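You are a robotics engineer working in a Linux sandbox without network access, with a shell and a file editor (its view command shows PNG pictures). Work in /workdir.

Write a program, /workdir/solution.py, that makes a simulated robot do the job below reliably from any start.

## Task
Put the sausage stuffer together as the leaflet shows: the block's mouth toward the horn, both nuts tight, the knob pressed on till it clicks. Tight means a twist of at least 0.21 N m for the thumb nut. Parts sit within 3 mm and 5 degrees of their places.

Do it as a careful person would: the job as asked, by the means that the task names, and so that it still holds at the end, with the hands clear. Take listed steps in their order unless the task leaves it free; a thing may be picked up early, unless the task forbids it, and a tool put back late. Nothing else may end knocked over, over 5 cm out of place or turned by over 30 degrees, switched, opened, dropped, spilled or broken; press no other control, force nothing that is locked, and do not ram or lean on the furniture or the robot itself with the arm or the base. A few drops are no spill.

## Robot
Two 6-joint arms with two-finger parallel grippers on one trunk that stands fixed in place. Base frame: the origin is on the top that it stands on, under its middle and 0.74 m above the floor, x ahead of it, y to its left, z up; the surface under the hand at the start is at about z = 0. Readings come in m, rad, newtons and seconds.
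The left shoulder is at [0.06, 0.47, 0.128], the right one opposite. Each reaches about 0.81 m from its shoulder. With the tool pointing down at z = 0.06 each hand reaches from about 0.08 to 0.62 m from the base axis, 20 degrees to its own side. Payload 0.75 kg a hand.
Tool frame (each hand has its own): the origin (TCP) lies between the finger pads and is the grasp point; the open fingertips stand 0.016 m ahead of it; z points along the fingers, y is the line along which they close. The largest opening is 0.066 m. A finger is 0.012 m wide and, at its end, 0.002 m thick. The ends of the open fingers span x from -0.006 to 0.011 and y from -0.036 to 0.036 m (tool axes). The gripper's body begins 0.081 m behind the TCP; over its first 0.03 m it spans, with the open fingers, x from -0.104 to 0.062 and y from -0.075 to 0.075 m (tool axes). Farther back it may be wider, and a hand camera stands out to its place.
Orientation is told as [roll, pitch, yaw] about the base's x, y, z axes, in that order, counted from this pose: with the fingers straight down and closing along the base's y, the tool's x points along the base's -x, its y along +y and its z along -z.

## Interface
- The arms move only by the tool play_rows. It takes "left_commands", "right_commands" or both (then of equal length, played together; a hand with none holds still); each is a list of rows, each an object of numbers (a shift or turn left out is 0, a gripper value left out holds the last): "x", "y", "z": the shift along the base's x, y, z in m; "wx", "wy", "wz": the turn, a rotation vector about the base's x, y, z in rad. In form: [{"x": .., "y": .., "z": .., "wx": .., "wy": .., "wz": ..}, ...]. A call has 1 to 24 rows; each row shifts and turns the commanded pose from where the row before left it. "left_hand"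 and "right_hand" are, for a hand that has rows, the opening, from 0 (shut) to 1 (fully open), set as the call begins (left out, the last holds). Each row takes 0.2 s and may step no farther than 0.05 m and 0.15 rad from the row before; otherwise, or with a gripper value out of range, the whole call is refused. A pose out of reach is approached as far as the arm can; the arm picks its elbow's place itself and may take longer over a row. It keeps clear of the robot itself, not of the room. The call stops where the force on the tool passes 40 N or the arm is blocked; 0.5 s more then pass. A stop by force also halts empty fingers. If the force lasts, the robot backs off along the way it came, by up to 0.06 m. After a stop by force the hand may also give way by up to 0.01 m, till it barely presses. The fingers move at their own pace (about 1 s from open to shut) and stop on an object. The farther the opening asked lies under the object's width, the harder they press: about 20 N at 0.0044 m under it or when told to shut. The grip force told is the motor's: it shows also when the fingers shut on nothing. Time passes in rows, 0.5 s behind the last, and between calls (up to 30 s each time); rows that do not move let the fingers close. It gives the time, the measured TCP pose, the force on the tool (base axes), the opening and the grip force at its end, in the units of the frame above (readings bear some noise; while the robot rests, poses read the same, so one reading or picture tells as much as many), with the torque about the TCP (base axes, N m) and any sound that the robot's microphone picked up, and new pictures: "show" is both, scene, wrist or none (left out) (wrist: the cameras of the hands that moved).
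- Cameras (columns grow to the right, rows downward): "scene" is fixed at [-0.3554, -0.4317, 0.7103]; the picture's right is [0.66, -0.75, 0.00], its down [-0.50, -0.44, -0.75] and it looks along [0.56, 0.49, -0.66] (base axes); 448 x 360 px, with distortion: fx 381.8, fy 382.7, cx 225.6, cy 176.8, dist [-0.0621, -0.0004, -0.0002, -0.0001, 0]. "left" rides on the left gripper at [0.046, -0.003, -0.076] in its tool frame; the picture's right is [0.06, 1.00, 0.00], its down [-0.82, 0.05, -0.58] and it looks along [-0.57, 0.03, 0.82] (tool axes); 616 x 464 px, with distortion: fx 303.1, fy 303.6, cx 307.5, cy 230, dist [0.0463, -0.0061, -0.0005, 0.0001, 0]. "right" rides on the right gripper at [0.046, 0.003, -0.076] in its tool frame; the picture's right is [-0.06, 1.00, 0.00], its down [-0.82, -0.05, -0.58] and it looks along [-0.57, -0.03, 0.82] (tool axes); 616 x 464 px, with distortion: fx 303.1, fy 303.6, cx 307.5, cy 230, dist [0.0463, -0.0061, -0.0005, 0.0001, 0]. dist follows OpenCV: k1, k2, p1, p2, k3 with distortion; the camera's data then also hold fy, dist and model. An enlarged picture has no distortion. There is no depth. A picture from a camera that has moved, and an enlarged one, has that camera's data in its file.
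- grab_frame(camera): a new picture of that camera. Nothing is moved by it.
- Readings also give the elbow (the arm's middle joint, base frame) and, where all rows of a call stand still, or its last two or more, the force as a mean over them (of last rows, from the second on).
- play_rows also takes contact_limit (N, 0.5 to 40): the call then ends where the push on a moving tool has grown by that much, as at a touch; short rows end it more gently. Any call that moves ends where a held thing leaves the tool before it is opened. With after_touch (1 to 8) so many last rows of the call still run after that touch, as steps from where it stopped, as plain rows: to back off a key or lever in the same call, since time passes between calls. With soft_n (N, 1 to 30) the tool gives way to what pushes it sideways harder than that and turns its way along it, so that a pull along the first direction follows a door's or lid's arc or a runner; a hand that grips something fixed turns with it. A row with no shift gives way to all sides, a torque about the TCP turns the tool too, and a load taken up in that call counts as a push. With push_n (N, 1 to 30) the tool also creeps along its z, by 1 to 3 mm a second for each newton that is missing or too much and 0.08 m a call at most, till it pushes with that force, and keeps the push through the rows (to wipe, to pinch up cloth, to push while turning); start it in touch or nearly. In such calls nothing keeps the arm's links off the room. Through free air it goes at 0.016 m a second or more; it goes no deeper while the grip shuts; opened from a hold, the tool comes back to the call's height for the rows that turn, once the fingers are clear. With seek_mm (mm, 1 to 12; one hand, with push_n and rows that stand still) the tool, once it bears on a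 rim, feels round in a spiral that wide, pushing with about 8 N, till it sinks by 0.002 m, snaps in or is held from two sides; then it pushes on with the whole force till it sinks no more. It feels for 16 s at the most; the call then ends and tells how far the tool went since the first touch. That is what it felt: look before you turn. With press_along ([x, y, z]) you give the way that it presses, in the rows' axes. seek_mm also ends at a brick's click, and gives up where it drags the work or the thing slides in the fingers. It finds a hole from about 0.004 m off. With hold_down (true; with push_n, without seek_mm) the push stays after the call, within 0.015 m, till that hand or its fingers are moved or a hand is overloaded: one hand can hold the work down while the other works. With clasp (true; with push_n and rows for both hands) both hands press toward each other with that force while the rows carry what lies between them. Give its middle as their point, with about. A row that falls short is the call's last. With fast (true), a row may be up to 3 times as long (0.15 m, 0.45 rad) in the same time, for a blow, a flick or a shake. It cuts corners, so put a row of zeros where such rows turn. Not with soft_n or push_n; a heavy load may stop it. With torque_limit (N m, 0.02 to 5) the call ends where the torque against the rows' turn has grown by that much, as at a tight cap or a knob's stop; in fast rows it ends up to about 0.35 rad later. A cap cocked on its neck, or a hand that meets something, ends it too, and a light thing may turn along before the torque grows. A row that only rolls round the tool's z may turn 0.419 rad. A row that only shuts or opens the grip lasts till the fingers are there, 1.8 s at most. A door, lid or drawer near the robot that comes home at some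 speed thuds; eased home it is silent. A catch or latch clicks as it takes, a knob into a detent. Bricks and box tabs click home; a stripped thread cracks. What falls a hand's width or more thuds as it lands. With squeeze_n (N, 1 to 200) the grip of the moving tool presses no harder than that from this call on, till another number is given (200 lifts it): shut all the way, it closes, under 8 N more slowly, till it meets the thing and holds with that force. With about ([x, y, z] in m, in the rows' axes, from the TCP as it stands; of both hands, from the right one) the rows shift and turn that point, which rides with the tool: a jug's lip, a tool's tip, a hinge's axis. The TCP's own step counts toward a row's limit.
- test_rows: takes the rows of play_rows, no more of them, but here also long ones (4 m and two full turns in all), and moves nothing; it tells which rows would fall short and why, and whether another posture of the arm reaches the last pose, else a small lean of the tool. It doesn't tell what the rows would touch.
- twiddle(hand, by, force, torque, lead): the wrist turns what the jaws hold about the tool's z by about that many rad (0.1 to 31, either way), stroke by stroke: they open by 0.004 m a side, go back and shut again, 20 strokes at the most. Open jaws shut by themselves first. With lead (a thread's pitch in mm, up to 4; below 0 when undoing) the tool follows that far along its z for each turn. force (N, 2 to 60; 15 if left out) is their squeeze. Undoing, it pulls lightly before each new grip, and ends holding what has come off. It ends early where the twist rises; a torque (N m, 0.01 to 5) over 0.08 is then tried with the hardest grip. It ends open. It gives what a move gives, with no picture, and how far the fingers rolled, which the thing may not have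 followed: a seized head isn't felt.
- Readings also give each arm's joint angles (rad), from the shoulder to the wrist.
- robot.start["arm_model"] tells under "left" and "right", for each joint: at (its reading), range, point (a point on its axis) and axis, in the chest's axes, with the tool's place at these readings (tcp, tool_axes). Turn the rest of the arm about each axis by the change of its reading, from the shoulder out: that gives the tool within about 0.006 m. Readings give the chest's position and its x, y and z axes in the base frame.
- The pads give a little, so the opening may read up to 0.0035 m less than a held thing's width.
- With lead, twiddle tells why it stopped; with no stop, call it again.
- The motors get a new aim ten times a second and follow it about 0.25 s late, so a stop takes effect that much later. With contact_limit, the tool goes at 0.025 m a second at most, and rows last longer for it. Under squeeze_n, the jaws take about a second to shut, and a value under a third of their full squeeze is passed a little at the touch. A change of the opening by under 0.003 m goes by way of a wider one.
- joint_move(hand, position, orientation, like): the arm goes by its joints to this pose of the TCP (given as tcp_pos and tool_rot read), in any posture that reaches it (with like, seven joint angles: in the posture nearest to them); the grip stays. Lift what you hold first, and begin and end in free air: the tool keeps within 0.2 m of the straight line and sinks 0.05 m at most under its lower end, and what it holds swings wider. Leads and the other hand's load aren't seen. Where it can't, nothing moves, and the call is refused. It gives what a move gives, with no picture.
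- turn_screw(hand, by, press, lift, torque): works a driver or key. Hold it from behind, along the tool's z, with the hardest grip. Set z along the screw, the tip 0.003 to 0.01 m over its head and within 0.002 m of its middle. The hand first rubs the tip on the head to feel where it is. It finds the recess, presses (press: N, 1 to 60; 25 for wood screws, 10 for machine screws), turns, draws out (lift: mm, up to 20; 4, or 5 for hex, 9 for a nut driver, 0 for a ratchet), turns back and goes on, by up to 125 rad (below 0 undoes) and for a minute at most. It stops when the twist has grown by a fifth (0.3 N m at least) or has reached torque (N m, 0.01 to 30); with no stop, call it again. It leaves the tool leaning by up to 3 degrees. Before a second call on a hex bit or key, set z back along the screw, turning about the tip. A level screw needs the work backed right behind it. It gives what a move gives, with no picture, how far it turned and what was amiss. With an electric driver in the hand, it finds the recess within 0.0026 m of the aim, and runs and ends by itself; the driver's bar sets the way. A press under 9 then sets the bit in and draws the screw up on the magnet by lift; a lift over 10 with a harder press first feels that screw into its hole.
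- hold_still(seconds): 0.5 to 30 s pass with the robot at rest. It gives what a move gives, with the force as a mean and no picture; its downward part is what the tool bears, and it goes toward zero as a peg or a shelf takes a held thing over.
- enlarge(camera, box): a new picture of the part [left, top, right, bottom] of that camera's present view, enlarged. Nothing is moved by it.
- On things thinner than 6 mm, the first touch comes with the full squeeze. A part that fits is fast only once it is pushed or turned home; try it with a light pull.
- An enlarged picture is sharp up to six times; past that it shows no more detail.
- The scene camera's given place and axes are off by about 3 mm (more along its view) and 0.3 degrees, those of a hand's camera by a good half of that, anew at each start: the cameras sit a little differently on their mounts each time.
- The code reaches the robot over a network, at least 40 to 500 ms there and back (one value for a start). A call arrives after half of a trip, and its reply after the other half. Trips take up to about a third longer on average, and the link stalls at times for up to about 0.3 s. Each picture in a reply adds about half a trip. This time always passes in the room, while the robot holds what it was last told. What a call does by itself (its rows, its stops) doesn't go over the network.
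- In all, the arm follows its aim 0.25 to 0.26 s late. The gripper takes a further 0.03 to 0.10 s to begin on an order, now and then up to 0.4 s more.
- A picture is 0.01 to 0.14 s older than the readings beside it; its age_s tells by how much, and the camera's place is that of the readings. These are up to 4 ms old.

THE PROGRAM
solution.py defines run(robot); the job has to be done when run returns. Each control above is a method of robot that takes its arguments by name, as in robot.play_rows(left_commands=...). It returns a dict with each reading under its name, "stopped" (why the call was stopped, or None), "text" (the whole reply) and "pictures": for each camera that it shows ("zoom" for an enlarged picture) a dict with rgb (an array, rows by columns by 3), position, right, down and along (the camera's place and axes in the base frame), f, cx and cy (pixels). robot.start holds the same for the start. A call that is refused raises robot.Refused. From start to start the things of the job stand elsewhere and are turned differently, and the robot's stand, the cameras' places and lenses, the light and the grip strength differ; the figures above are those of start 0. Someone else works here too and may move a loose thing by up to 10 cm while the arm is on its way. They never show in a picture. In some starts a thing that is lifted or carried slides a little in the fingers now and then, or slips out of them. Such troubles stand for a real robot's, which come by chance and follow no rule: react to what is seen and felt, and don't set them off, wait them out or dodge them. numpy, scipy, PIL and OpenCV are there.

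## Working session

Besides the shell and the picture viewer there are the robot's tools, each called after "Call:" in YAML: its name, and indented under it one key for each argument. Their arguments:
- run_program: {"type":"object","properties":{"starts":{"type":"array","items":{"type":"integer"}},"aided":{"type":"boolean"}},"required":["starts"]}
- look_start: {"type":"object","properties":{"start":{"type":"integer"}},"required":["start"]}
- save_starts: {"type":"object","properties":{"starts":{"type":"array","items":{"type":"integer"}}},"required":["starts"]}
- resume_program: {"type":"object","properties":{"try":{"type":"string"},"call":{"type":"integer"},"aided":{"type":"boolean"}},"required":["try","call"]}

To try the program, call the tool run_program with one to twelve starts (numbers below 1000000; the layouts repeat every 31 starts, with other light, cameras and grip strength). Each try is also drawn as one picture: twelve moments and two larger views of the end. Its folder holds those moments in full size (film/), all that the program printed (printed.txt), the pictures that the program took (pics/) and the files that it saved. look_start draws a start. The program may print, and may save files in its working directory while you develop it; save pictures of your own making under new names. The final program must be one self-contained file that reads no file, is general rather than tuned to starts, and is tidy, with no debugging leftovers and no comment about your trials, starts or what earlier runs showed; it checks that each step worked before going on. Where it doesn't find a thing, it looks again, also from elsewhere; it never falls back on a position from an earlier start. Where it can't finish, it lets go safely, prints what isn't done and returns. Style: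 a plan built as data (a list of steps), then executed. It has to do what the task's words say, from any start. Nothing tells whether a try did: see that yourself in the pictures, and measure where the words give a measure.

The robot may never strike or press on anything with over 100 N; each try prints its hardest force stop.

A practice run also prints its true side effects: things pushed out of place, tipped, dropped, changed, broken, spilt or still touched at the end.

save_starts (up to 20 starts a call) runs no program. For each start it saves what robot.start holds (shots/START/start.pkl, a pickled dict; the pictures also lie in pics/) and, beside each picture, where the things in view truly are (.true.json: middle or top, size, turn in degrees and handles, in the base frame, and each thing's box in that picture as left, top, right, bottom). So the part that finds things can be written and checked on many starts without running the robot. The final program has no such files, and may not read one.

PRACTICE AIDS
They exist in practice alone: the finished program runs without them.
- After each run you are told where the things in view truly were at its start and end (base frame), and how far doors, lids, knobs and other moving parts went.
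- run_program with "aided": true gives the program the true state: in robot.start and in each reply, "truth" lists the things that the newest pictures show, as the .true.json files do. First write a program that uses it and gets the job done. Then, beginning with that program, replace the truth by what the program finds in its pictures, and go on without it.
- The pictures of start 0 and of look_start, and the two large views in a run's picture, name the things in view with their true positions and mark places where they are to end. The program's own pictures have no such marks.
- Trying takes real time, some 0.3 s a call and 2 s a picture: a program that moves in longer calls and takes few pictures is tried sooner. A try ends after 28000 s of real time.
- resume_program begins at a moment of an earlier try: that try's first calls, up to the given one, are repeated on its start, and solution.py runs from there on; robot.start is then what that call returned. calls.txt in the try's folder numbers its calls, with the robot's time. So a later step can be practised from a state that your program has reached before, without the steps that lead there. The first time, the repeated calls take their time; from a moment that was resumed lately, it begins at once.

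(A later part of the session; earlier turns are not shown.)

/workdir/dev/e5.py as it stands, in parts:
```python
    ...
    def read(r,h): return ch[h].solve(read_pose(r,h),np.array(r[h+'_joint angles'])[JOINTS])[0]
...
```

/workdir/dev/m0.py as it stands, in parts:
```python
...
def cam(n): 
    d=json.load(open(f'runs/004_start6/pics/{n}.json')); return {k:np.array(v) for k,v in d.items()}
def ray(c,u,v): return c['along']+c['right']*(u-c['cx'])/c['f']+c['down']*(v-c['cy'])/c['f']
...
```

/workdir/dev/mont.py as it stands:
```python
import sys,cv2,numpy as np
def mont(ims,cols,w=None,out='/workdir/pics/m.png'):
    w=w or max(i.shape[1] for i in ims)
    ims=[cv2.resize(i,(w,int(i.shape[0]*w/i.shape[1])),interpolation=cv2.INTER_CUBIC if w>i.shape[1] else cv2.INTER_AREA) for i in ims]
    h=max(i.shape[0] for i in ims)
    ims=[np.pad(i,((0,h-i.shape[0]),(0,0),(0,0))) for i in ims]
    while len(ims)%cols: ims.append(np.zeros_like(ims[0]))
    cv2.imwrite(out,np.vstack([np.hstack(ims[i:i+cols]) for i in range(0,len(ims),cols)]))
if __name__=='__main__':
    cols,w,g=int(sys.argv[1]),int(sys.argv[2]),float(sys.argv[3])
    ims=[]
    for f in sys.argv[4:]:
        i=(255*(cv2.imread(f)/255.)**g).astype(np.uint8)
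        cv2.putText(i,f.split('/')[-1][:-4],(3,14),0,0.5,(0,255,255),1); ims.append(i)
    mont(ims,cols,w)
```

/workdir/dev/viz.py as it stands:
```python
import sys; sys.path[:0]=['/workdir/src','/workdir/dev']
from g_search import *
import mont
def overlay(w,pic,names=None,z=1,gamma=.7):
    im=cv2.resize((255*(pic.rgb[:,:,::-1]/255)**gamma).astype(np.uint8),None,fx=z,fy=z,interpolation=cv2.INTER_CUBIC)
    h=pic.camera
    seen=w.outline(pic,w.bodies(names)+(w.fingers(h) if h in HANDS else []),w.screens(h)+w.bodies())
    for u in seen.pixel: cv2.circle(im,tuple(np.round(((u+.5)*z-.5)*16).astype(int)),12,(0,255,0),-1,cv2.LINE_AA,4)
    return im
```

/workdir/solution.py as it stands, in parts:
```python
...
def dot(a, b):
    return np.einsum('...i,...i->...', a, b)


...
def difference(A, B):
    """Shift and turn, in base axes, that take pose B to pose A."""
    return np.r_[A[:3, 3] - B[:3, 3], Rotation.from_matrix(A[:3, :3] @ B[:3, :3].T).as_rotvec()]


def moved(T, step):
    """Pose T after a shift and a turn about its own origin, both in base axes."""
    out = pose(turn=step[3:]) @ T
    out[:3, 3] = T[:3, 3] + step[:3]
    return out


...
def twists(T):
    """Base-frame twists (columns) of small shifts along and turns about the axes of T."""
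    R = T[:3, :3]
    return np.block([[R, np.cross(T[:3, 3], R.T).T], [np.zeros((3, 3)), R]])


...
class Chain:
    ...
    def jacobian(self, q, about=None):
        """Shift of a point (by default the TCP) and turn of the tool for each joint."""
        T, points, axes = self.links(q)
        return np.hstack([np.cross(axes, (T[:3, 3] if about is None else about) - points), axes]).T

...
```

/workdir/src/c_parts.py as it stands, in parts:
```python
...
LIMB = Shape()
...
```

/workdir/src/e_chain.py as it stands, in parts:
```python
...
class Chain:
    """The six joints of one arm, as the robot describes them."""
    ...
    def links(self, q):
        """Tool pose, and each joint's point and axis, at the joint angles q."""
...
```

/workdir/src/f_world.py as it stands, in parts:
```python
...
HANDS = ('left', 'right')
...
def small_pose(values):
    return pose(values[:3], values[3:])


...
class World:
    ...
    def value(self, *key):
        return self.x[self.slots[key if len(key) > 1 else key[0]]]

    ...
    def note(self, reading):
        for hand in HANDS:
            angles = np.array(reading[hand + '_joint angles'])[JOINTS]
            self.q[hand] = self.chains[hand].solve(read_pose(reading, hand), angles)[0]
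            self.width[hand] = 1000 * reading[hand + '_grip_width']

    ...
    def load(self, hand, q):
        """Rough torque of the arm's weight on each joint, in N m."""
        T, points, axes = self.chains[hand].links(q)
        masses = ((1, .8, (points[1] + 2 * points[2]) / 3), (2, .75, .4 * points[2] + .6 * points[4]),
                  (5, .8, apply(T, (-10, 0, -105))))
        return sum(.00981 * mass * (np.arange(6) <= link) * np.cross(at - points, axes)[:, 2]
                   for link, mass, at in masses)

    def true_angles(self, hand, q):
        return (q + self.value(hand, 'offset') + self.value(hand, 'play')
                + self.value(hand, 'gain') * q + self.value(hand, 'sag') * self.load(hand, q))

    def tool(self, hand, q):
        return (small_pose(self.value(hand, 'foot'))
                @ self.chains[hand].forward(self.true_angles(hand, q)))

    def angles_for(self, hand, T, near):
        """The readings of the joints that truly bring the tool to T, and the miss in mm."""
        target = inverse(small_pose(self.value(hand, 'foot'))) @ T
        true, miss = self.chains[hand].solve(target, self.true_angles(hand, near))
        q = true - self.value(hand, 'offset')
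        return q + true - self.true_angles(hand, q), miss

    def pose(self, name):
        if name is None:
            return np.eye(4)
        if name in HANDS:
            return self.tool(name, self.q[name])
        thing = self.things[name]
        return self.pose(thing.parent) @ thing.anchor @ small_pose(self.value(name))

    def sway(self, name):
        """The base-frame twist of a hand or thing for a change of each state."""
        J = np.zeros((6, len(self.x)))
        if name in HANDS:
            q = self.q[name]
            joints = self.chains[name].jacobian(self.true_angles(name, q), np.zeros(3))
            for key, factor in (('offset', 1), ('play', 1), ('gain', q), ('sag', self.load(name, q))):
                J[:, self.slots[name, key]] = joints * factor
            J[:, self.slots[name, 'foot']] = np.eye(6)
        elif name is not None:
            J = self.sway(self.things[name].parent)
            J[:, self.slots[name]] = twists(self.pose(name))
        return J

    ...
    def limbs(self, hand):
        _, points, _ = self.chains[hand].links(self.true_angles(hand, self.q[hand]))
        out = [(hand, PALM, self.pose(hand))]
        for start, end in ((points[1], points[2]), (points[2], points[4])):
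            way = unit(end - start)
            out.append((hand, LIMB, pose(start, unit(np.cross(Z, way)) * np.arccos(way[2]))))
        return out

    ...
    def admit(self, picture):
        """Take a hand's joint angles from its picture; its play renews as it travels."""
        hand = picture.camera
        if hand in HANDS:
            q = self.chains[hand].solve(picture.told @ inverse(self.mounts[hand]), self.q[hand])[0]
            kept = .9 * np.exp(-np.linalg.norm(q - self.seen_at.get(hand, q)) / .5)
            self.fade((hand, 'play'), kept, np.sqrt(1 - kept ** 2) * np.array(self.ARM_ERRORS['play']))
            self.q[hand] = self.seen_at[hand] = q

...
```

```bash
cd /workdir; head -32 runs/008_start9/printed.txt
```

```text
mode 0 [  9.6   0.2   1.2   1.4   2.5   0.3   3.0] [  3.6   2.1   1.5   0.4   2.6   1.2   4.3] creep 0.0012 0.0021
mode 1 [  4.9   4.9   1.5   1.2] [  1.9   2.3   1.6   1.8] creep 0.0003 0.0
mode 2 [  6.1   4.1   0.6   1.3] [  2.1   1.0   0.6   1.0] creep 0.0018 0.0018
    [ -0.5  -2.0   1.4  11.1  -0.2  -1.7] [ -0.8   4.6  -3.6  13.1   7.5  -6.9] lag [ 13.6  -8.0  23.7 -16.2 -25.0  12.9] [  3.2  -8.4   3.8  -2.6   0.1   0.3]
    [ -2.1   1.9  -2.7  -1.5   4.1   4.1] [ -1.2   2.7  -1.6   8.9   4.2  -3.7] lag [  8.0 -10.7  20.9 -14.8 -17.7  11.1] [ -1.6   6.2  -7.8   7.1   4.3  -3.4]
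    [  6.4   2.0  -1.1  11.7   2.4   2.2] [ -0.8  -0.1   2.0  -4.4   0.7   2.6] lag [ 12.0   3.3   9.8 -17.1 -15.3  15.1] [ -2.3   6.1  -5.8   2.8   4.9  -0.8]
    [  5.4  -0.6   3.3  -2.0  -2.4  -2.5] [  1.3  -0.7   1.8  11.2  -1.8  -3.0] lag [ 19.0   2.7  13.1 -16.8 -17.7  12.7] [ -1.0  -0.5   6.0  -0.0  -0.5   2.3]
    [ -0.8  -1.4   2.4   9.3  -0.4   8.8] [ -4.1  -1.1   0.6   0.7  -2.2  -0.3] lag [ 18.3  -4.1  25.5 -21.6 -24.1  15.4] [  2.9  -7.0   6.7   3.5  -3.3  -4.0]
    [ -1.9  -0.5  -1.5   1.7  -0.3   2.7] [ -3.2  -0.3  -0.2  -2.7  -0.2   0.4] lag [  8.4  -9.8  24.0 -15.2 -21.0  18.2] [ -4.2  -7.3   0.8   0.8  -3.5  -0.4]
mode 0 [  4.3   2.1   1.0   4.4   1.5   1.7   0.7] [  3.3   2.4   1.5   1.3   2.6   1.1   1.5] creep 0.0025 0.0016
    [  4.0   4.7  12.6  -5.2 -12.5   1.4] [ -2.0  -2.4   2.8   2.5  -2.1  -6.2] lag [  4.0   4.7  12.6  -5.2 -12.5   1.4] [ -2.0  -2.4   2.8   2.5  -2.1  -6.2]
    [  1.3  -1.7  -1.0   0.2  -1.6   4.1] [  1.0  -0.4   2.7  -2.8  -2.9   5.2] lag [  5.3   3.0  11.6  -5.0 -14.0   5.5] [ -1.0  -2.8   5.5  -0.3  -4.9  -1.0]
    [  0.8  -1.2   1.2  -0.8   2.1  -1.4] [  1.4  -0.1  -3.3   0.0   3.4   1.0] lag [  6.1   1.8  12.8  -5.8 -12.0   4.1] [  0.4  -2.9   2.1  -0.3  -1.5   0.0]
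mode 1 [  4.3   5.1   0.9   0.8] [  3.2   0.4   0.7   1.1] creep 0.0011 0.0017
    [  1.7   1.8   9.6  -6.4 -11.8   1.5] [  2.6   1.8   2.3  -1.0  -1.5   1.4] lag [  1.7   1.8   9.6  -6.4 -11.8   1.5] [  2.6   1.8   2.3  -1.0  -1.5   1.4]
    [  3.9   2.6  -1.2  -6.9   1.1   4.8] [ -3.3  -4.1   3.7   1.8  -0.4  -2.5] lag [  5.5   4.4   8.4 -13.3 -10.7   6.3] [ -0.7  -2.3   6.0   0.8  -1.9  -1.1]
    [ -0.0  -5.1   6.4   5.2  -2.6   1.9] [  1.8   2.4  -1.5  -3.0  -2.8   3.4] lag [  5.5  -0.7  14.8  -8.1 -13.3   8.1] [  1.1   0.1   4.5  -2.2  -4.7   2.3]
mode 2 [  4.6   3.7   0.6   1.7] [  1.7   1.3   1.2   1.1] creep 0.0007 0.0013
mode 0 [  5.4   2.7   1.4   1.3   0.5   2.6   0.6] [  2.3   2.7   2.4   2.7   1.7   0.9   0.6] creep 0.0008 0.0015
mode 1 [  6.6   4.3   1.3   0.7] [  3.0   1.4   0.6   0.4] creep 0.0016 0.0004
mode 2 [  5.9   4.9   1.1   0.5] [  1.0   1.8   1.0   0.6] creep 0.0007 0.0021
mode 0 [  2.3   3.3   1.5   0.5   2.1   1.2   0.9] [  3.9   3.8   0.9   0.5   1.8   0.4   1.1] creep 0.0017 0.0012
mode 1 [  5.6   3.0   0.9   0.9] [  3.1   1.6   1.5   2.2] creep 0.0012 0.0003
mode 2 [  5.5   3.7   0.9   1.2] [  3.5   1.7   0.8   1.3] creep 0.0011 0.0004
[330.0 -400.0 260.0] [327.5 -399.1 260.6] [0.004, -0.003, 0.005] [-5.4, -1.2, -3.4]
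[330.0 -400.0  60.0] [328.4 -399.6  65.3] [0.005, -0.007, 0.002] [1.1, 0.7, 3.7]
[330.0 -400.0  40.0] [328.7 -399.5  44.9] [0.005, -0.007, 0.004] [0.4, 0.2, 5.1]
[330.0 -400.0  30.0] [329.3 -399.2  35.1] [0.007, -0.007, 0.003] [-0.4, 1.9, 4.6]
[330.0 -400.0  25.0] [328.5 -399.5  30.1] [0.006, -0.005, 0.004] [0.7, 0.0, 4.2]
[330.0 -400.0  20.0] [328.2 -399.4  25.2] [0.005, -0.007, 0.003] [0.8, 0.5, 4.3]
[330.0 -400.0  15.0] [328.9 -399.4  20.7] [0.007, -0.007, 0.003] [1.2, 0.9, 5.0]
[330.0 -400.0  10.0] [329.1 -399.4  15.7] [0.006, -0.007, 0.004] [0.0, -0.1, 8.7]
```

```bash
cd /workdir; cat > dev/servo5.py <<'E'
import pickle,numpy as np
np.set_printoptions(linewidth=220,suppress=True,formatter={'float':lambda v:'%5.1f'%v})
log=pickle.load(open('runs/008_start9/log.pkl','rb'))
import matplotlib; matplotlib.use('Agg')
E
python3 -c "import matplotlib" ; cat > dev/servo5.py <<'E'
import pickle,numpy as np
np.set_printoptions(linewidth=220,suppress=True,formatter={'float':lambda v:'%5.1f'%v})
log=pickle.load(open('runs/008_start9/log.pkl','rb'))
seqs=[]; 
for i,(p,a,q,r) in enumerate(log):
    if len(p)==2 and len(p['left'])==2:
        if len(log[i-1][0]['left'])!=2: seqs.append([i-1])
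        seqs[-1].append(i)
for h in('left','right'):
  for j in range(6):
    print(h,j,end=' ')
    for s in seqs[:4]:
        A=np.array([log[i][1][h][j] for i in s])*1000; Q=np.array([log[i][2][h][j] for i in s])*1000
        lag=(A-Q)[1:]; d=np.diff(Q)
        print(' '.join('%+.0f/%.1f'%(x,l) for x,l in zip(d,lag-lag.mean())),end=' | ')
    print()
E
python3 dev/servo5.py
```

```text
left 0 +1/3.2 +2/4.7 +7/-1.1 -6/-2.6 +2/-0.6 -0/-3.6 | +15/0.4 +2/-5.2 -8/-1.2 +1/5.8 +6/5.0 +1/-4.8 | +7/2.1 -1/-0.9 +1/1.8 +0/-2.6 -5/-1.8 +5/1.4 | +4/2.5 -1/-0.7 -2/0.0 +2/2.5 +0/-1.7 +1/-2.5 | 
left 1 +11/13.3 +6/10.4 +1/-5.3 -1/-7.9 -2/-8.6 -1/-2.0 | +1/-3.6 -4/-6.2 -0/7.7 +3/7.1 +1/0.4 -1/-5.4 | -10/-8.1 +4/4.7 +0/5.3 +0/-1.0 +0/-0.8 -1/-0.1 | -11/-8.5 -0/6.4 +3/6.8 +1/-0.3 -1/-5.4 -0/1.0 | 
left 2 +19/0.9 -5/-8.4 -0/2.9 +1/2.6 -2/-0.9 +1/2.8 | +11/4.2 +4/1.4 -2/-9.7 -4/-6.4 +1/6.0 +4/4.5 | +28/7.9 -0/-1.6 -1/-6.2 -5/-5.8 -1/0.6 +1/5.2 | +9/3.5 +2/5.5 +3/4.9 +0/-0.5 +0/-6.3 -0/-7.1 | 
left 3 +0/-2.2 -2/-5.0 -8/-0.2 +17/1.7 -15/2.6 +16/3.2 | -24/0.7 +13/2.1 -13/-0.2 +14/0.1 -11/-4.6 +8/1.8 | -14/1.8 +13/3.0 -1/-2.6 +3/1.6 -9/-5.3 +7/1.6 | -23/-3.4 +10/0.8 +3/-0.2 -11/-4.6 +4/5.0 +8/2.4 | 
left 4 -23/-1.0 +3/1.7 +2/1.8 -1/0.1 +2/1.0 -2/-3.7 | -19/-4.9 -4/2.4 +2/4.8 +5/2.4 -2/-4.0 -0/-0.8 | -17/-6.0 -0/0.5 +2/3.0 +2/3.8 +3/1.8 -3/-3.1 | -19/-3.2 +3/0.1 +3/-1.4 -6/-3.2 +0/2.7 +2/4.9 | 
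left 5 +1/4.0 +2/2.8 +2/-6.4 -6/-3.7 +1/3.6 +5/-0.3 | +10/-1.3 -6/-3.2 +2/0.9 +5/-1.6 -11/1.2 +6/3.9 | +17/3.6 +0/-2.7 -6/-1.4 +6/0.2 -6/0.1 +7/0.2 | +12/2.1 -0/-0.8 -1/0.4 +1/2.1 +0/-1.4 +2/-2.4 | 
right 0 +11/2.9 -2/-5.4 -2/0.7 +1/3.7 +3/1.7 -5/-3.6 | +0/3.7 +0/-1.1 -0/-1.8 -2/-0.5 +5/3.4 -1/-3.7 | -8/-4.3 -1/5.7 +4/3.4 -2/-4.4 +0/-0.7 -1/0.2 | -9/-0.3 +7/3.9 -4/-3.8 +1/-0.9 -1/-3.6 -4/4.7 | 
right 1 -14/-14.6 -1/-0.4 -1/2.4 +0/5.2 +2/6.2 +6/1.1 | -18/-6.6 +2/8.1 +3/7.9 +1/1.4 +0/-5.2 -1/-5.5 | +14/10.1 +0/-2.1 -2/-6.6 -4/-7.0 -1/0.4 +1/5.3 | -12/-8.8 -4/0.8 +1/5.5 +1/7.2 +4/4.8 -0/-9.5 | 
right 2 +13/10.3 +1/3.8 +1/-2.1 -1/-3.8 -0/-5.2 -4/-3.0 | +11/3.2 -2/-8.4 -4/-6.4 +0/5.4 +1/6.0 +1/0.2 | -18/-2.4 -1/8.2 +13/4.9 -0/-8.2 -5/-6.6 +1/4.1 | +10/4.0 +5/0.3 -3/-10.8 -5/-6.5 +1/6.8 +4/6.3 | 
right 3 -20/-3.8 +5/4.8 +11/1.3 -13/-2.9 +12/-1.1 -19/1.6 | -15/-4.5 +4/5.2 +13/0.8 -16/-2.0 +10/1.6 +3/-1.2 | +17/4.8 -4/-5.1 -12/-1.2 +11/5.7 -6/-2.8 -3/-1.5 | -18/0.2 +13/1.0 +0/1.4 -0/-5.1 -0/2.3 +3/0.2 | 
right 4 -7/-3.0 +1/2.4 +1/4.7 +6/1.6 -2/-2.5 -1/-3.2 | -9/-0.2 +3/3.9 +4/4.6 +2/-0.9 +0/-3.6 -2/-3.8 | +7/-0.1 -1/-4.7 -7/-0.1 +2/4.3 +4/3.0 -2/-2.4 | -2/-6.1 -6/3.0 +2/7.1 +8/2.9 -1/-2.5 -2/-4.3 | 
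right 5 +8/1.7 -1/-3.7 -6/-1.9 +1/5.4 +6/0.6 -3/-2.2 | +8/1.3 -3/-2.4 -6/0.2 +6/3.3 -3/-3.0 -1/0.6 | -7/-4.8 -1/2.1 +3/4.9 +10/-2.6 -9/-1.0 +5/1.3 | -6/-1.7 -0/4.4 +9/-0.4 -2/-4.4 -2/-5.1 -13/7.2 | Traceback (most recent call last):
  File "<string>", line 1, in <module>
    import matplotlib
ModuleNotFoundError: No module named 'matplotlib'
```

```bash
cd /workdir; export OMP_NUM_THREADS=1; cat > dev/t3.py <<'E'
from viz import *
import pickle
np.set_printoptions(linewidth=200,suppress=True,precision=4)
for s in (0,5):
    d=pickle.load(open(f'/workdir/shots/{s}/start.pkl','rb'))
    for h in HANDS:
        if s==0: print(d['arm_model'][h])
        c=Chain(d,h); T,p,a=c.links(np.zeros(6)); print(np.c_[p,a]); print(T[:3])
print(d.keys())
E
python3 dev/t3.py
```

```text
{'at': [1.10724, 0.64891, 0.0, 0.61279, 0.00227, 1.89665, 1.10252], 'range': [[-3.05433, 3.05433], [-1.81514, 1.22173], [0.0, 0.0], [0.03491, 3.10669], [-3.05433, 3.05433], [-1.8326, 2.19911], [-3.05433, 3.05433]], 'point': [[0.06, 0.47, -0.048], [0.06, 0.47, 0.0], [0.06, 0.47, 0.0], [0.1623, 0.2654, 0.2031], [0.2475, 0.095, 0.2639], [0.2901, 0.0098, 0.2943], [0.2891, 0.0112, 0.1896]], 'axis': [[0.0, 0.0, -1.0], [0.8945, 0.4471, 0.0], [0.0, 0.0, 0.0], [0.8945, 0.4471, 0.0], [-0.4259, 0.8521, -0.3042], [0.8948, 0.4465, -0.0022], [0.0095, -0.0141, 0.9999]], 'slides': [False, False, False, False, False, False, False], 'tcp': [0.2882, 0.0126, 0.0946], 'tool_axes': [[-1.0, 0.0046, 0.0087], [0.0047, 0.9999, 0.0141], [-0.0087, 0.0141, -0.9999]]}
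[[ 59.9    470.1     80.2      0.       0.      -1.    ]
 [ 59.9    470.1    128.2      0.       1.       0.    ]
 [119.4177 470.1281 428.2562   0.       1.      -0.    ]
 [119.4527 470.1537 628.2358   0.       0.      -1.    ]
 [119.4702 470.1665 728.2256   0.0001   1.      -0.    ]
 [119.4148 470.1303 832.9397  -0.0001  -0.      -1.    ]]
[[  1.       0.0009  -0.0007 119.4222]
 [ -0.0009   1.       0.     470.1931]
 [  0.0007  -0.       1.     927.9542]]
{'at': [0.85748, -0.02985, 0.0, 1.37689, -0.00052, 1.80886, 0.85347], 'range': [[-3.05433, 3.05433], [-1.81514, 1.22173], [0.0, 0.0], [0.03491, 3.10669], [-3.05433, 3.05433], [-1.8326, 2.19911], [-3.05433, 3.05433]], 'point': [[0.06, -0.47, -0.048], [0.06, -0.47, 0.0], [0.06, -0.47, 0.0], [0.0931, -0.4318, 0.3017], [0.2207, -0.2843, 0.3461], [0.2845, -0.2105, 0.3683], [0.2835, -0.2117, 0.2635]], 'axis': [[0.0, 0.0, 1.0], [-0.7562, 0.6543, 0.0], [0.0, 0.0, 0.0], [-0.7562, 0.6543, 0.0], [0.638, 0.7374, 0.2219], [-0.7562, 0.6544, -0.0004], [-0.0091, -0.0111, -0.9999]], 'slides': [False, False, False, False, False, False, False], 'tcp': [0.2827, -0.2128, 0.1685], 'tool_axes': [[-1.0, -0.0031, 0.0083], [-0.0032, 0.9999, -0.0111], [-0.0083, -0.0111, -0.9999]]}
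[[  59.9    -469.9      80.2       0.        0.        1.    ]
 [  59.9    -469.9     128.2      -0.        1.        0.    ]
 [ 119.4274 -469.9338  428.257    -0.        1.       -0.    ]
 [ 119.411  -469.9156  628.2805   -0.        0.        1.    ]
 [ 119.4111 -469.8739  728.329    -0.0001    1.       -0.    ]
 [ 119.4734 -469.8594  833.1407    0.        0.        1.    ]]
[[   1.       -0.001    -0.0008  119.4129]
 [   0.001     1.        0.     -469.902 ]
 [   0.0008   -0.        1.      928.1504]]
[[ 60.1    469.8     80.1      0.       0.      -1.    ]
 [ 60.1    469.8    128.1     -0.       1.       0.    ]
 [119.6504 469.7673 428.1344  -0.       1.       0.    ]
 [119.5767 469.8392 628.1111   0.      -0.      -1.    ]
 [119.6014 469.741  728.1267   0.0001   1.       0.0001]
 [119.5811 469.8249 832.842    0.0001   0.      -1.    ]]
[[  1.       0.0009  -0.0009 119.5728]
 [ -0.0009   1.       0.     469.7994]
 [  0.0009  -0.       1.     927.8557]]
[[  60.1    -470.2      80.1       0.        0.        1.    ]
 [  60.1    -470.2     128.1       0.        1.        0.    ]
 [ 119.6151 -470.1578  428.1444    0.        1.        0.    ]
 [ 119.576  -470.247   628.185    -0.0001    0.        1.    ]
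 [ 119.5571 -470.2245  728.1832    0.0001    1.        0.    ]
 [ 119.5495 -470.1772  832.9949   -0.0001   -0.        1.    ]]
[[   1.       -0.0006   -0.0009  119.4955]
 [   0.0006    1.       -0.0001 -470.2073]
 [   0.0009    0.0001    1.      927.905 ]]
dict_keys(['stopped', 'text', 'time', 'left_tcp_pos', 'left_tool_rot', 'left_contact_force', 'left_torque', 'left_grip_width', 'left_grip_force', 'left_joint angles', 'left_elbow', 'right_tcp_pos', 'right_tool_rot', 'right_contact_force', 'right_torque', 'right_grip_width', 'right_grip_force', 'right_joint angles', 'right_elbow', 'chest position', 'chest axes', 'pictures', 'arm_model'])
```

```bash
cd /workdir; df -h . | tail -1; ls runs/004_start6/pics/*.png | tr '\n' ' ' | sed 's#runs/004_start6/pics/##g'; cat dev/e2.py | head -40
```

```text
/dev/vda        252G  1.8G   80G   3% /
000_left.png 000_right.png 000_scene.png 004_scene.png 005_zoom.png 006_zoom.png 007_zoom.png 008_zoom.png 009_zoom.png 012_left.png 013_zoom.png 014_zoom.png 015_zoom.png 016_zoom.png 019_left.png 020_zoom.png 024_left.png 025_zoom.png 029_left.png 030_zoom.png 033_left.png 035_left.png 036_zoom.png 037_zoom.png 038_zoom.png 046_right.png 047_zoom.png 048_zoom.png 049_zoom.png 050_zoom.png 053_right.png 054_zoom.png 055_zoom.png 059_right.png 061_right.png 062_zoom.png 063_zoom.png 067_right.png 070_right.png 071_zoom.png 072_zoom.png 073_zoom.png def run(robot):
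    x=X(robot); sc=robot.start['pictures']['scene']
    T={}
    for o in robot.start['truth']:
        n=o['name']
        if n in T: n+='2'
        T[n]=np.array(o['centre'])
    B=T['stuffer base']
    try:
        x.go('left',[0.25,0.36,0.33],toolR(0))
        x.go('right',[0.28,-0.4,0.33],toolR(0))
        x.pic('scene')
        x.zoom_at('scene',sc,[B[0],B[1],0.02],0.075)
        x.zoom_at('scene',sc,[B[0]+0.02,B[1],0.16],0.075)
        x.zoom_at('scene',sc,[B[0]+0.01,B[1],0.09],0.14)
        x.zoom_at('scene',sc,T['cross bar']+[0.03,0,0],0.13)
        x.zoom_at('scene',sc,[0.14,0.27,0.06],0.14)
        # left views
        x.go('left',[0.14,0.25,0.26],toolR(90,31)); c=x.pic('left')
        for n,h in (('outlet block',.04),('barrel lid',.05),('stuffer barrel',.06),('plunger',.06)): x.zoom_at('left',c,T[n],h)
        x.go('left',[0.2,0.31,0.2],toolR(90,31)); c=x.pic('left')
        x.zoom_at('left',c,T['stuffer barrel'],0.06)
        x.go('left',[0.2,0.31,0.27],toolR(90,31))
        x.go('left',[B[0]+0.0,B[1]+0.0,0.22],toolR(90,31)); c=x.pic('left')
        x.zoom_at('left',c,[B[0],B[1],0.012],0.06)
        x.go('left',[B[0],B[1]+0.06,0.26],toolR(90,31))
        x.go('left',[0.16,0.14,0.27],toolR(-70,0)); c=x.pic('left')
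        x.zoom_at('left',c,[B[0],B[1],0.012],0.06)
        x.go('left',[0.1,0.15,0.27],toolR(60,0)); c=x.pic('left')
        x.go('left',[0.09,0.14,0.13],toolR(60,0)); c=x.pic('left')
        for n,h in (('outlet block',.04),('barrel lid',.05)): x.zoom_at('left',c,T[n],h)
        x.zoom_at('left',c,T['plunger']-[0,0,0.08],0.045)
        x.go('left',[0.1,0.15,0.3],toolR(60,0))
        x.go('left',[0.25,0.36,0.33],toolR(0))
        # right views
        F=T['cross bar']
        x.go('right',[0.2,-0.24,0.2],toolR(-90,31))
        x.go('right',[F[0]+0.09,F[1],0.1],toolR(-90,31)); c=x.pic('right')
        for n,h in (('spacer sleeve2',.03),('thumb nut2',.022),('guide bush',.022),('palm knob',.03)): x.zoom_at('right',c,T[n],h)
        x.go('right',[F[0]-0.025,F[1],0.1],toolR(-90,31)); c=x.pic('right')
```

```bash
cd /workdir; python3 dev/mont.py 4 400 0.8 runs/004_start6/pics/{054,055,062,063,071,072,073,048}_zoom.png runs/004_start10/pics/{054,055,062,063}_zoom.png 2>&1 | tail -1; ls runs/004_start10/pics | grep -E '^0(5|6).*png' | tr '\n' ' '
```

```text
TypeError: unsupported operand type(s) for /: 'NoneType' and 'float'
050_right.png 051_zoom.png 052_zoom.png 056_right.png 058_right.png 059_zoom.png 060_zoom.png 064_right.png 066_right.png 067_zoom.png 068_zoom.png 069_zoom.png 
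```

View /workdir/pics/m.png

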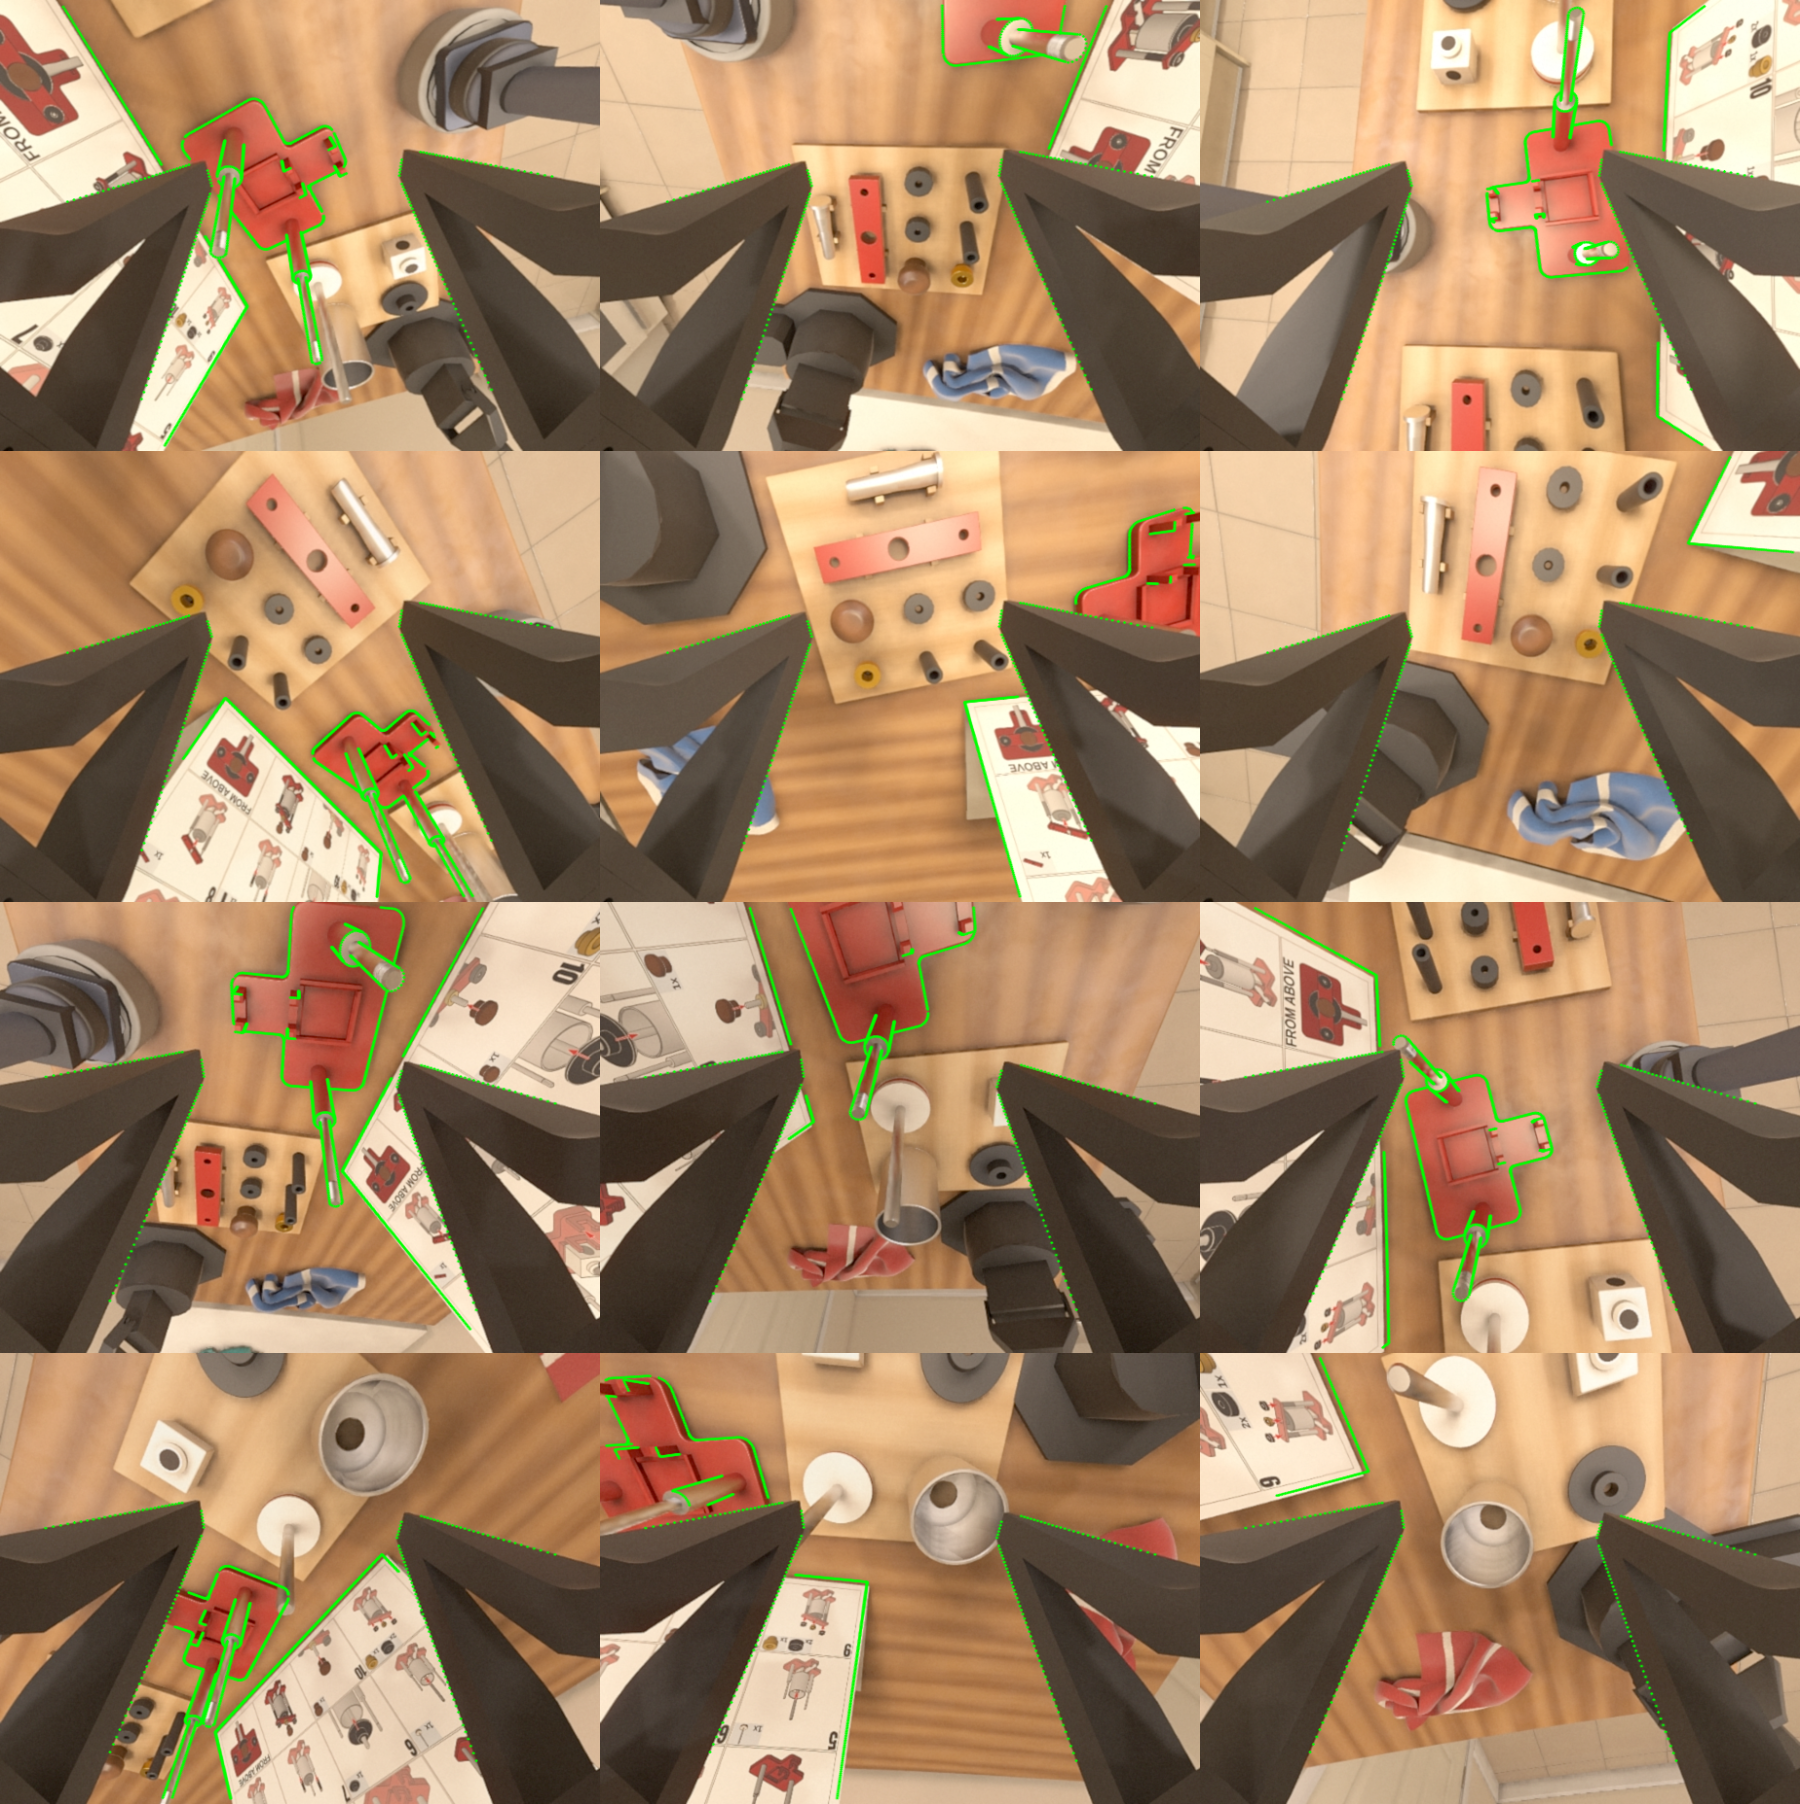

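```bash
cd /workdir; rm pics/m.png; python3 dev/mont.py 4 360 0.8 runs/004_start6/pics/{054,055,062,063,071,072,073}_zoom.png runs/004_start10/pics/051_zoom.png
```

```text
(no output)
```

View /workdir/pics/m.png

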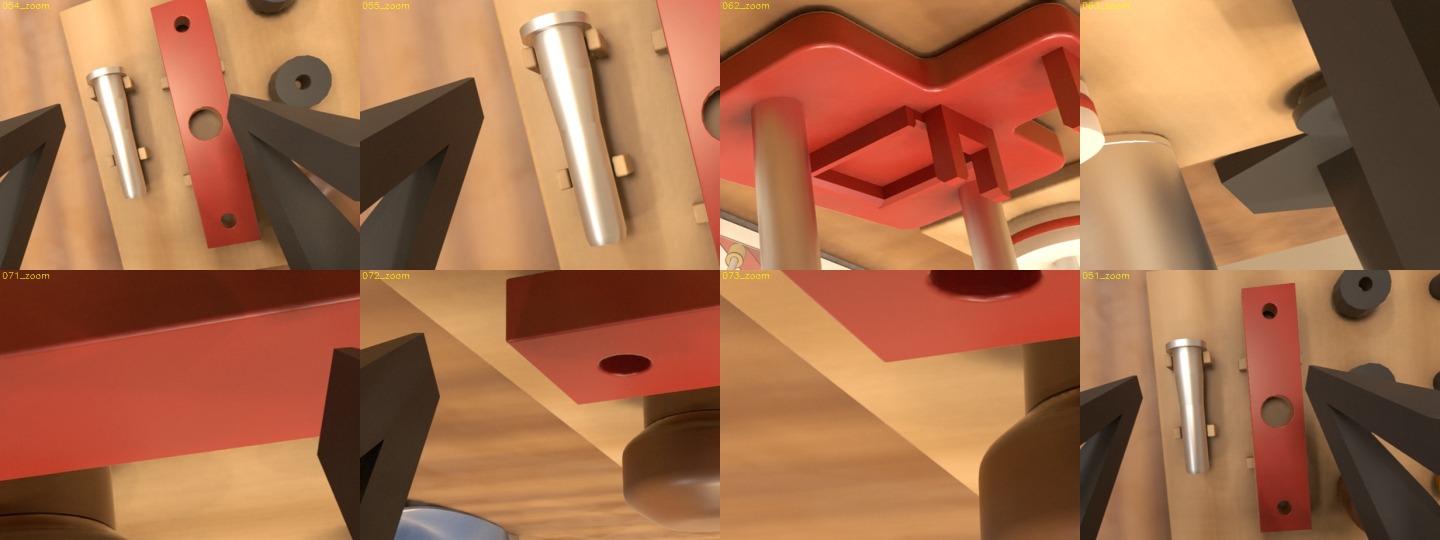

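```bash
cd /workdir; cp -r src src_old0; cat > src/a_geometry.py <<'E'
import functools
import itertools

import cv2
import numpy as np
from scipy.ndimage import gaussian_filter1d
from scipy.spatial import ConvexHull
from scipy.spatial.transform import Rotation

# ---------------------------------------------------------------------------------------------
# Poses (4 x 4 matrices or stacks of them; lengths are in mm throughout, angles in rad)
# ---------------------------------------------------------------------------------------------

DEG = np.pi / 180
X, Y, Z = np.eye(3)


def norm(v):
    return np.linalg.norm(v, axis=-1)


def unit(v):
    return v / (norm(v)[..., None] + 1e-12)


def dot(a, b):
    return np.einsum('...i,...i->...', a, b)


def wrap(angle, period=2 * np.pi):
    return (angle + period / 2) % period - period / 2


def pose(position=(0, 0, 0), turn=(0, 0, 0)):
    stack = np.shape(turn)[:-1]
    T = np.zeros(np.broadcast_shapes(np.shape(position)[:-1], stack) + (4, 4))
    T[..., :3, :3] = Rotation.from_rotvec(np.reshape(turn, (-1, 3))).as_matrix().reshape(stack + (3, 3))
    T[..., :3, 3], T[..., 3, 3] = position, 1
    return T


def turned(axis, angle):
    return pose(turn=np.multiply.outer(angle, axis))


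def lifted(T, height):
    return pose(np.multiply.outer(height, Z)) @ T


def swing(start, end):
    """The smallest turn that takes one direction to another."""
    axis = np.cross(start, end)
    return unit(axis) * np.arctan2(norm(axis), dot(start, end))[..., None]


def inverse(T):
    return np.linalg.inv(T)


def apply(T, points):
    shift = T[:3, 3] if T.ndim == 2 else T[..., None, :3, 3]
    return np.asarray(points, float) @ np.swapaxes(T[..., :3, :3], -1, -2) + shift


def difference(A, B):
    """Shift and turn, in base axes, that take pose B to pose A."""
    return np.r_[A[:3, 3] - B[:3, 3], Rotation.from_matrix(A[:3, :3] @ B[:3, :3].T).as_rotvec()]


def moved(T, step):
    """Pose T after a shift and a turn about its own origin, both in base axes."""
    out = pose(turn=step[..., 3:]) @ T
    out[..., :3, 3] = T[..., :3, 3] + step[..., :3]
    return out


def bearing(v):
    return np.arctan2(v[..., 1], v[..., 0])


def twists(T):
    """Base-frame twists (columns) of small shifts along and turns about the axes of T."""
    R = T[:3, :3]
    return np.block([[R, np.cross(T[:3, 3], R.T).T], [np.zeros((3, 3)), R]])
E
cat > src/e_chain.py <<'E'
from a_geometry import *
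# ---------------------------------------------------------------------------------------------
# Arm kinematics
# ---------------------------------------------------------------------------------------------

DOWN = np.diag([-1., 1, -1, 1])
JOINTS = [0, 1, 3, 4, 5, 6]


def read_pose(reading, hand):
    turn = Rotation.from_euler('xyz', reading[hand + '_tool_rot']).as_rotvec()
    return pose(1000 * np.array(reading[hand + '_tcp_pos']), turn) @ DOWN


class Chain:
    """The six joints of one arm. With all of them at zero it points straight up."""

    def __init__(self, start, hand):
        model = start['arm_model'][hand]
        chest = 1000 * np.array(start['chest position'])
        angles = np.array(model['at'])[JOINTS]
        _, self.shoulder, elbow, _, wrist, _ = 1000 * np.array(model['point'])[JOINTS] + chest
        self.limits = np.array(model['range'])[JOINTS]
        self.side = np.sign(model['axis'][0][2])
        self.axes = [self.side * Z, Y, Y, self.side * Z, Y, self.side * Z]
        upper = (elbow - self.shoulder) @ (turned(self.axes[0], angles[0]) @ turned(Y, angles[1]))[:3, :3]
        self.crank = np.arctan2(upper[0], upper[2])
        self.upper, self.fore = norm(upper), norm(wrist - elbow)
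        self.hand = norm(1000 * np.array(model['tcp']) + chest - wrist)
        self.offsets = [self.shoulder, 0 * Z, upper * [1, 0, 1], 0 * Z, self.fore * Z, 0 * Z]

    def links(self, q):
        """Tool pose, and each joint's point and axis, at the joint angles q."""
        T, points, axes = np.eye(4), [], []
        for offset, axis, angle in zip(self.offsets, self.axes, np.moveaxis(q, -1, 0)):
            T = T @ pose(offset, np.multiply.outer(angle, axis))
            points.append(T[..., :3, 3])
            axes.append(T[..., :3, :3] @ axis)
        return T @ pose(self.hand * Z), np.stack(points, -2), np.stack(axes, -2)

    def forward(self, q):
        return self.links(q)[0]

    def twists(self, q):
        """The base-frame twist (a column) of each joint."""
        _, points, axes = self.links(q)
        return np.hstack([np.cross(points, axes), axes]).T

    def solve(self, T):
        """Joint angles for the tool pose T with the elbow up; out of reach the arm is straight."""
        wrist = T[..., :3, 3] - self.hand * T[..., :3, 2] - self.shoulder
        waist = bearing(wrist)
        bend = np.arccos(np.clip((dot(wrist, wrist) - self.upper ** 2 - self.fore ** 2)
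                                 / (2 * self.upper * self.fore), -1, 1))
        rise = (np.arctan2(norm(wrist[..., :2]), wrist[..., 2])
                - np.arctan2(self.fore * np.sin(bend), self.upper + self.fore * np.cos(bend)))
        R = turned(Y, -rise - bend) @ turned(Z, -waist) @ T
        return np.stack([self.side * waist, rise - self.crank, bend + self.crank,
                         self.side * bearing(R[..., :, 2]), np.arccos(np.clip(R[..., 2, 2], -1, 1)),
                         self.side * np.arctan2(R[..., 2, 1], -R[..., 2, 0])], -1)

    def margin(self, q):
        """How far, in rad, the joints stay from their ends and from a straight elbow or wrist."""
        low = np.maximum(self.limits[:, 0], [-np.pi, -np.pi, self.crank + .25, -np.pi, .25, -np.pi])
        return np.minimum(q - low, self.limits[:, 1] - q).min(-1)
E
python3 - <<'E'
p='/workdir/src/f_world.py'; s=open(p).read()
s=s.replace("""            angles = np.array(reading[hand + '_joint angles'])[JOINTS]
            self.q[hand] = self.chains[hand].solve(read_pose(reading, hand), angles)[0]
""","""            self.q[hand] = self.chains[hand].solve(read_pose(reading, hand))
""")
a=s.index("        T, points, axes = self.chains[hand].links(q)\n        masses"); b=s.index("    def true_angles")
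s=s[:a]+'''        T, points, axes = self.chains[hand].links(q)
        shoulder, elbow, wrist = (points[..., [i], :] for i in (1, 2, 4))
        masses = ((1, .8, (shoulder + 2 * elbow) / 3), (2, .75, .4 * elbow + .6 * wrist),
                  (5, .8, apply(T, [(-10, 0, -105)])))
        return sum(.00981 * mass * (np.arange(6) <= link) * np.cross(at - points, axes)[..., 2]
                   for link, mass, at in masses)

'''+s[b:]
a=s.index("    def angles_for"); b=s.index("    def pose(self, name)")
s=s[:a]+'''    def angles_for(self, hand, T):
        """The readings of the joints that truly bring the tool to T."""
        true = self.chains[hand].solve(inverse(small_pose(self.value(hand, 'foot'))) @ T)
        q = true - self.value(hand, 'offset')
        for _ in range(2):
            q = q + true - self.true_angles(hand, q)
        return q

'''+s[b:]
s=s.replace("self.chains[name].jacobian(self.true_angles(name, q), np.zeros(3))","self.chains[name].twists(self.true_angles(name, q))")
s=s.replace("self.chains[hand].solve(picture.told @ inverse(self.mounts[hand]), self.q[hand])[0]","self.chains[hand].solve(picture.told @ inverse(self.mounts[hand]))")
s=s.replace("""            way = unit(end - start)
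            out.append((hand, LIMB, pose(start, unit(np.cross(Z, way)) * np.arccos(way[2]))))""","""            out.append((hand, LIMB, pose(start, swing(Z, end - start))))""")
s=s.replace("    return pose(values[:3], values[3:])","    return pose(values[..., :3], values[..., 3:])")
open(p,'w').write(s)
E
cat > dev/t3.py <<'E'
from viz import *
import pickle,time
np.set_printoptions(linewidth=200,suppress=True,precision=4)
log=pickle.load(open(f'/workdir/runs/006_start9/log.pkl','rb')); w=World(log[0][2])
for h in HANDS:
    R=[r for n,k,r,c in log if h+'_tcp_pos' in r]
    T=np.array([read_pose(r,h) for r in R]); q=w.chains[h].solve(T)
    print(np.abs(q-np.array([r[h+'_joint angles'] for r in R])[:,JOINTS]).max(0),np.abs(w.chains[h].forward(q)-T).max(), np.abs(w.tool(h,w.angles_for(h,T))-T).max())
t=time.time()
for i in range(100): w.pose('left')
print((time.time()-t)*10,'ms')
print([ (n,list(r.keys())) for n,k,r,c in log if n=='grab_frame'][0]); r=[r for n,k,r,c in log if n=='grab_frame'][0]; print({k:v for k,v in r['pictures']['right'].items() if k!='rgb'})
E
OMP_NUM_THREADS=1 python3 dev/t3.py
```

```text
[0.002  0.0022 0.002  0.0022 0.0035 0.0032] 3.056192355188614e-06 3.056192355188614e-06
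[0.0019 0.0016 0.002  0.002  0.0032 0.0034] 3.0036715656933666e-06 3.0036715656933666e-06
0.4108405113220215 ms
('grab_frame', ['stopped', 'text', 'taken', 'truth', 'pictures', 'real'])
{'position': array([ 0.1521, -0.2777,  0.338 ]), 'right': array([-0.8301,  0.5575, -0.0062]), 'down': array([0.4998, 0.7491, 0.4348]), 'along': array([ 0.2471,  0.3579, -0.9005]), 'f': 303.1, 'cx': 307.5, 'cy': 230.0, 'fy': 303.6, 'dist': array([ 0.0463, -0.0061, -0.0005,  0.0001,  0.    ]), 'model': 'radial', 'age_s': 0.037}
```

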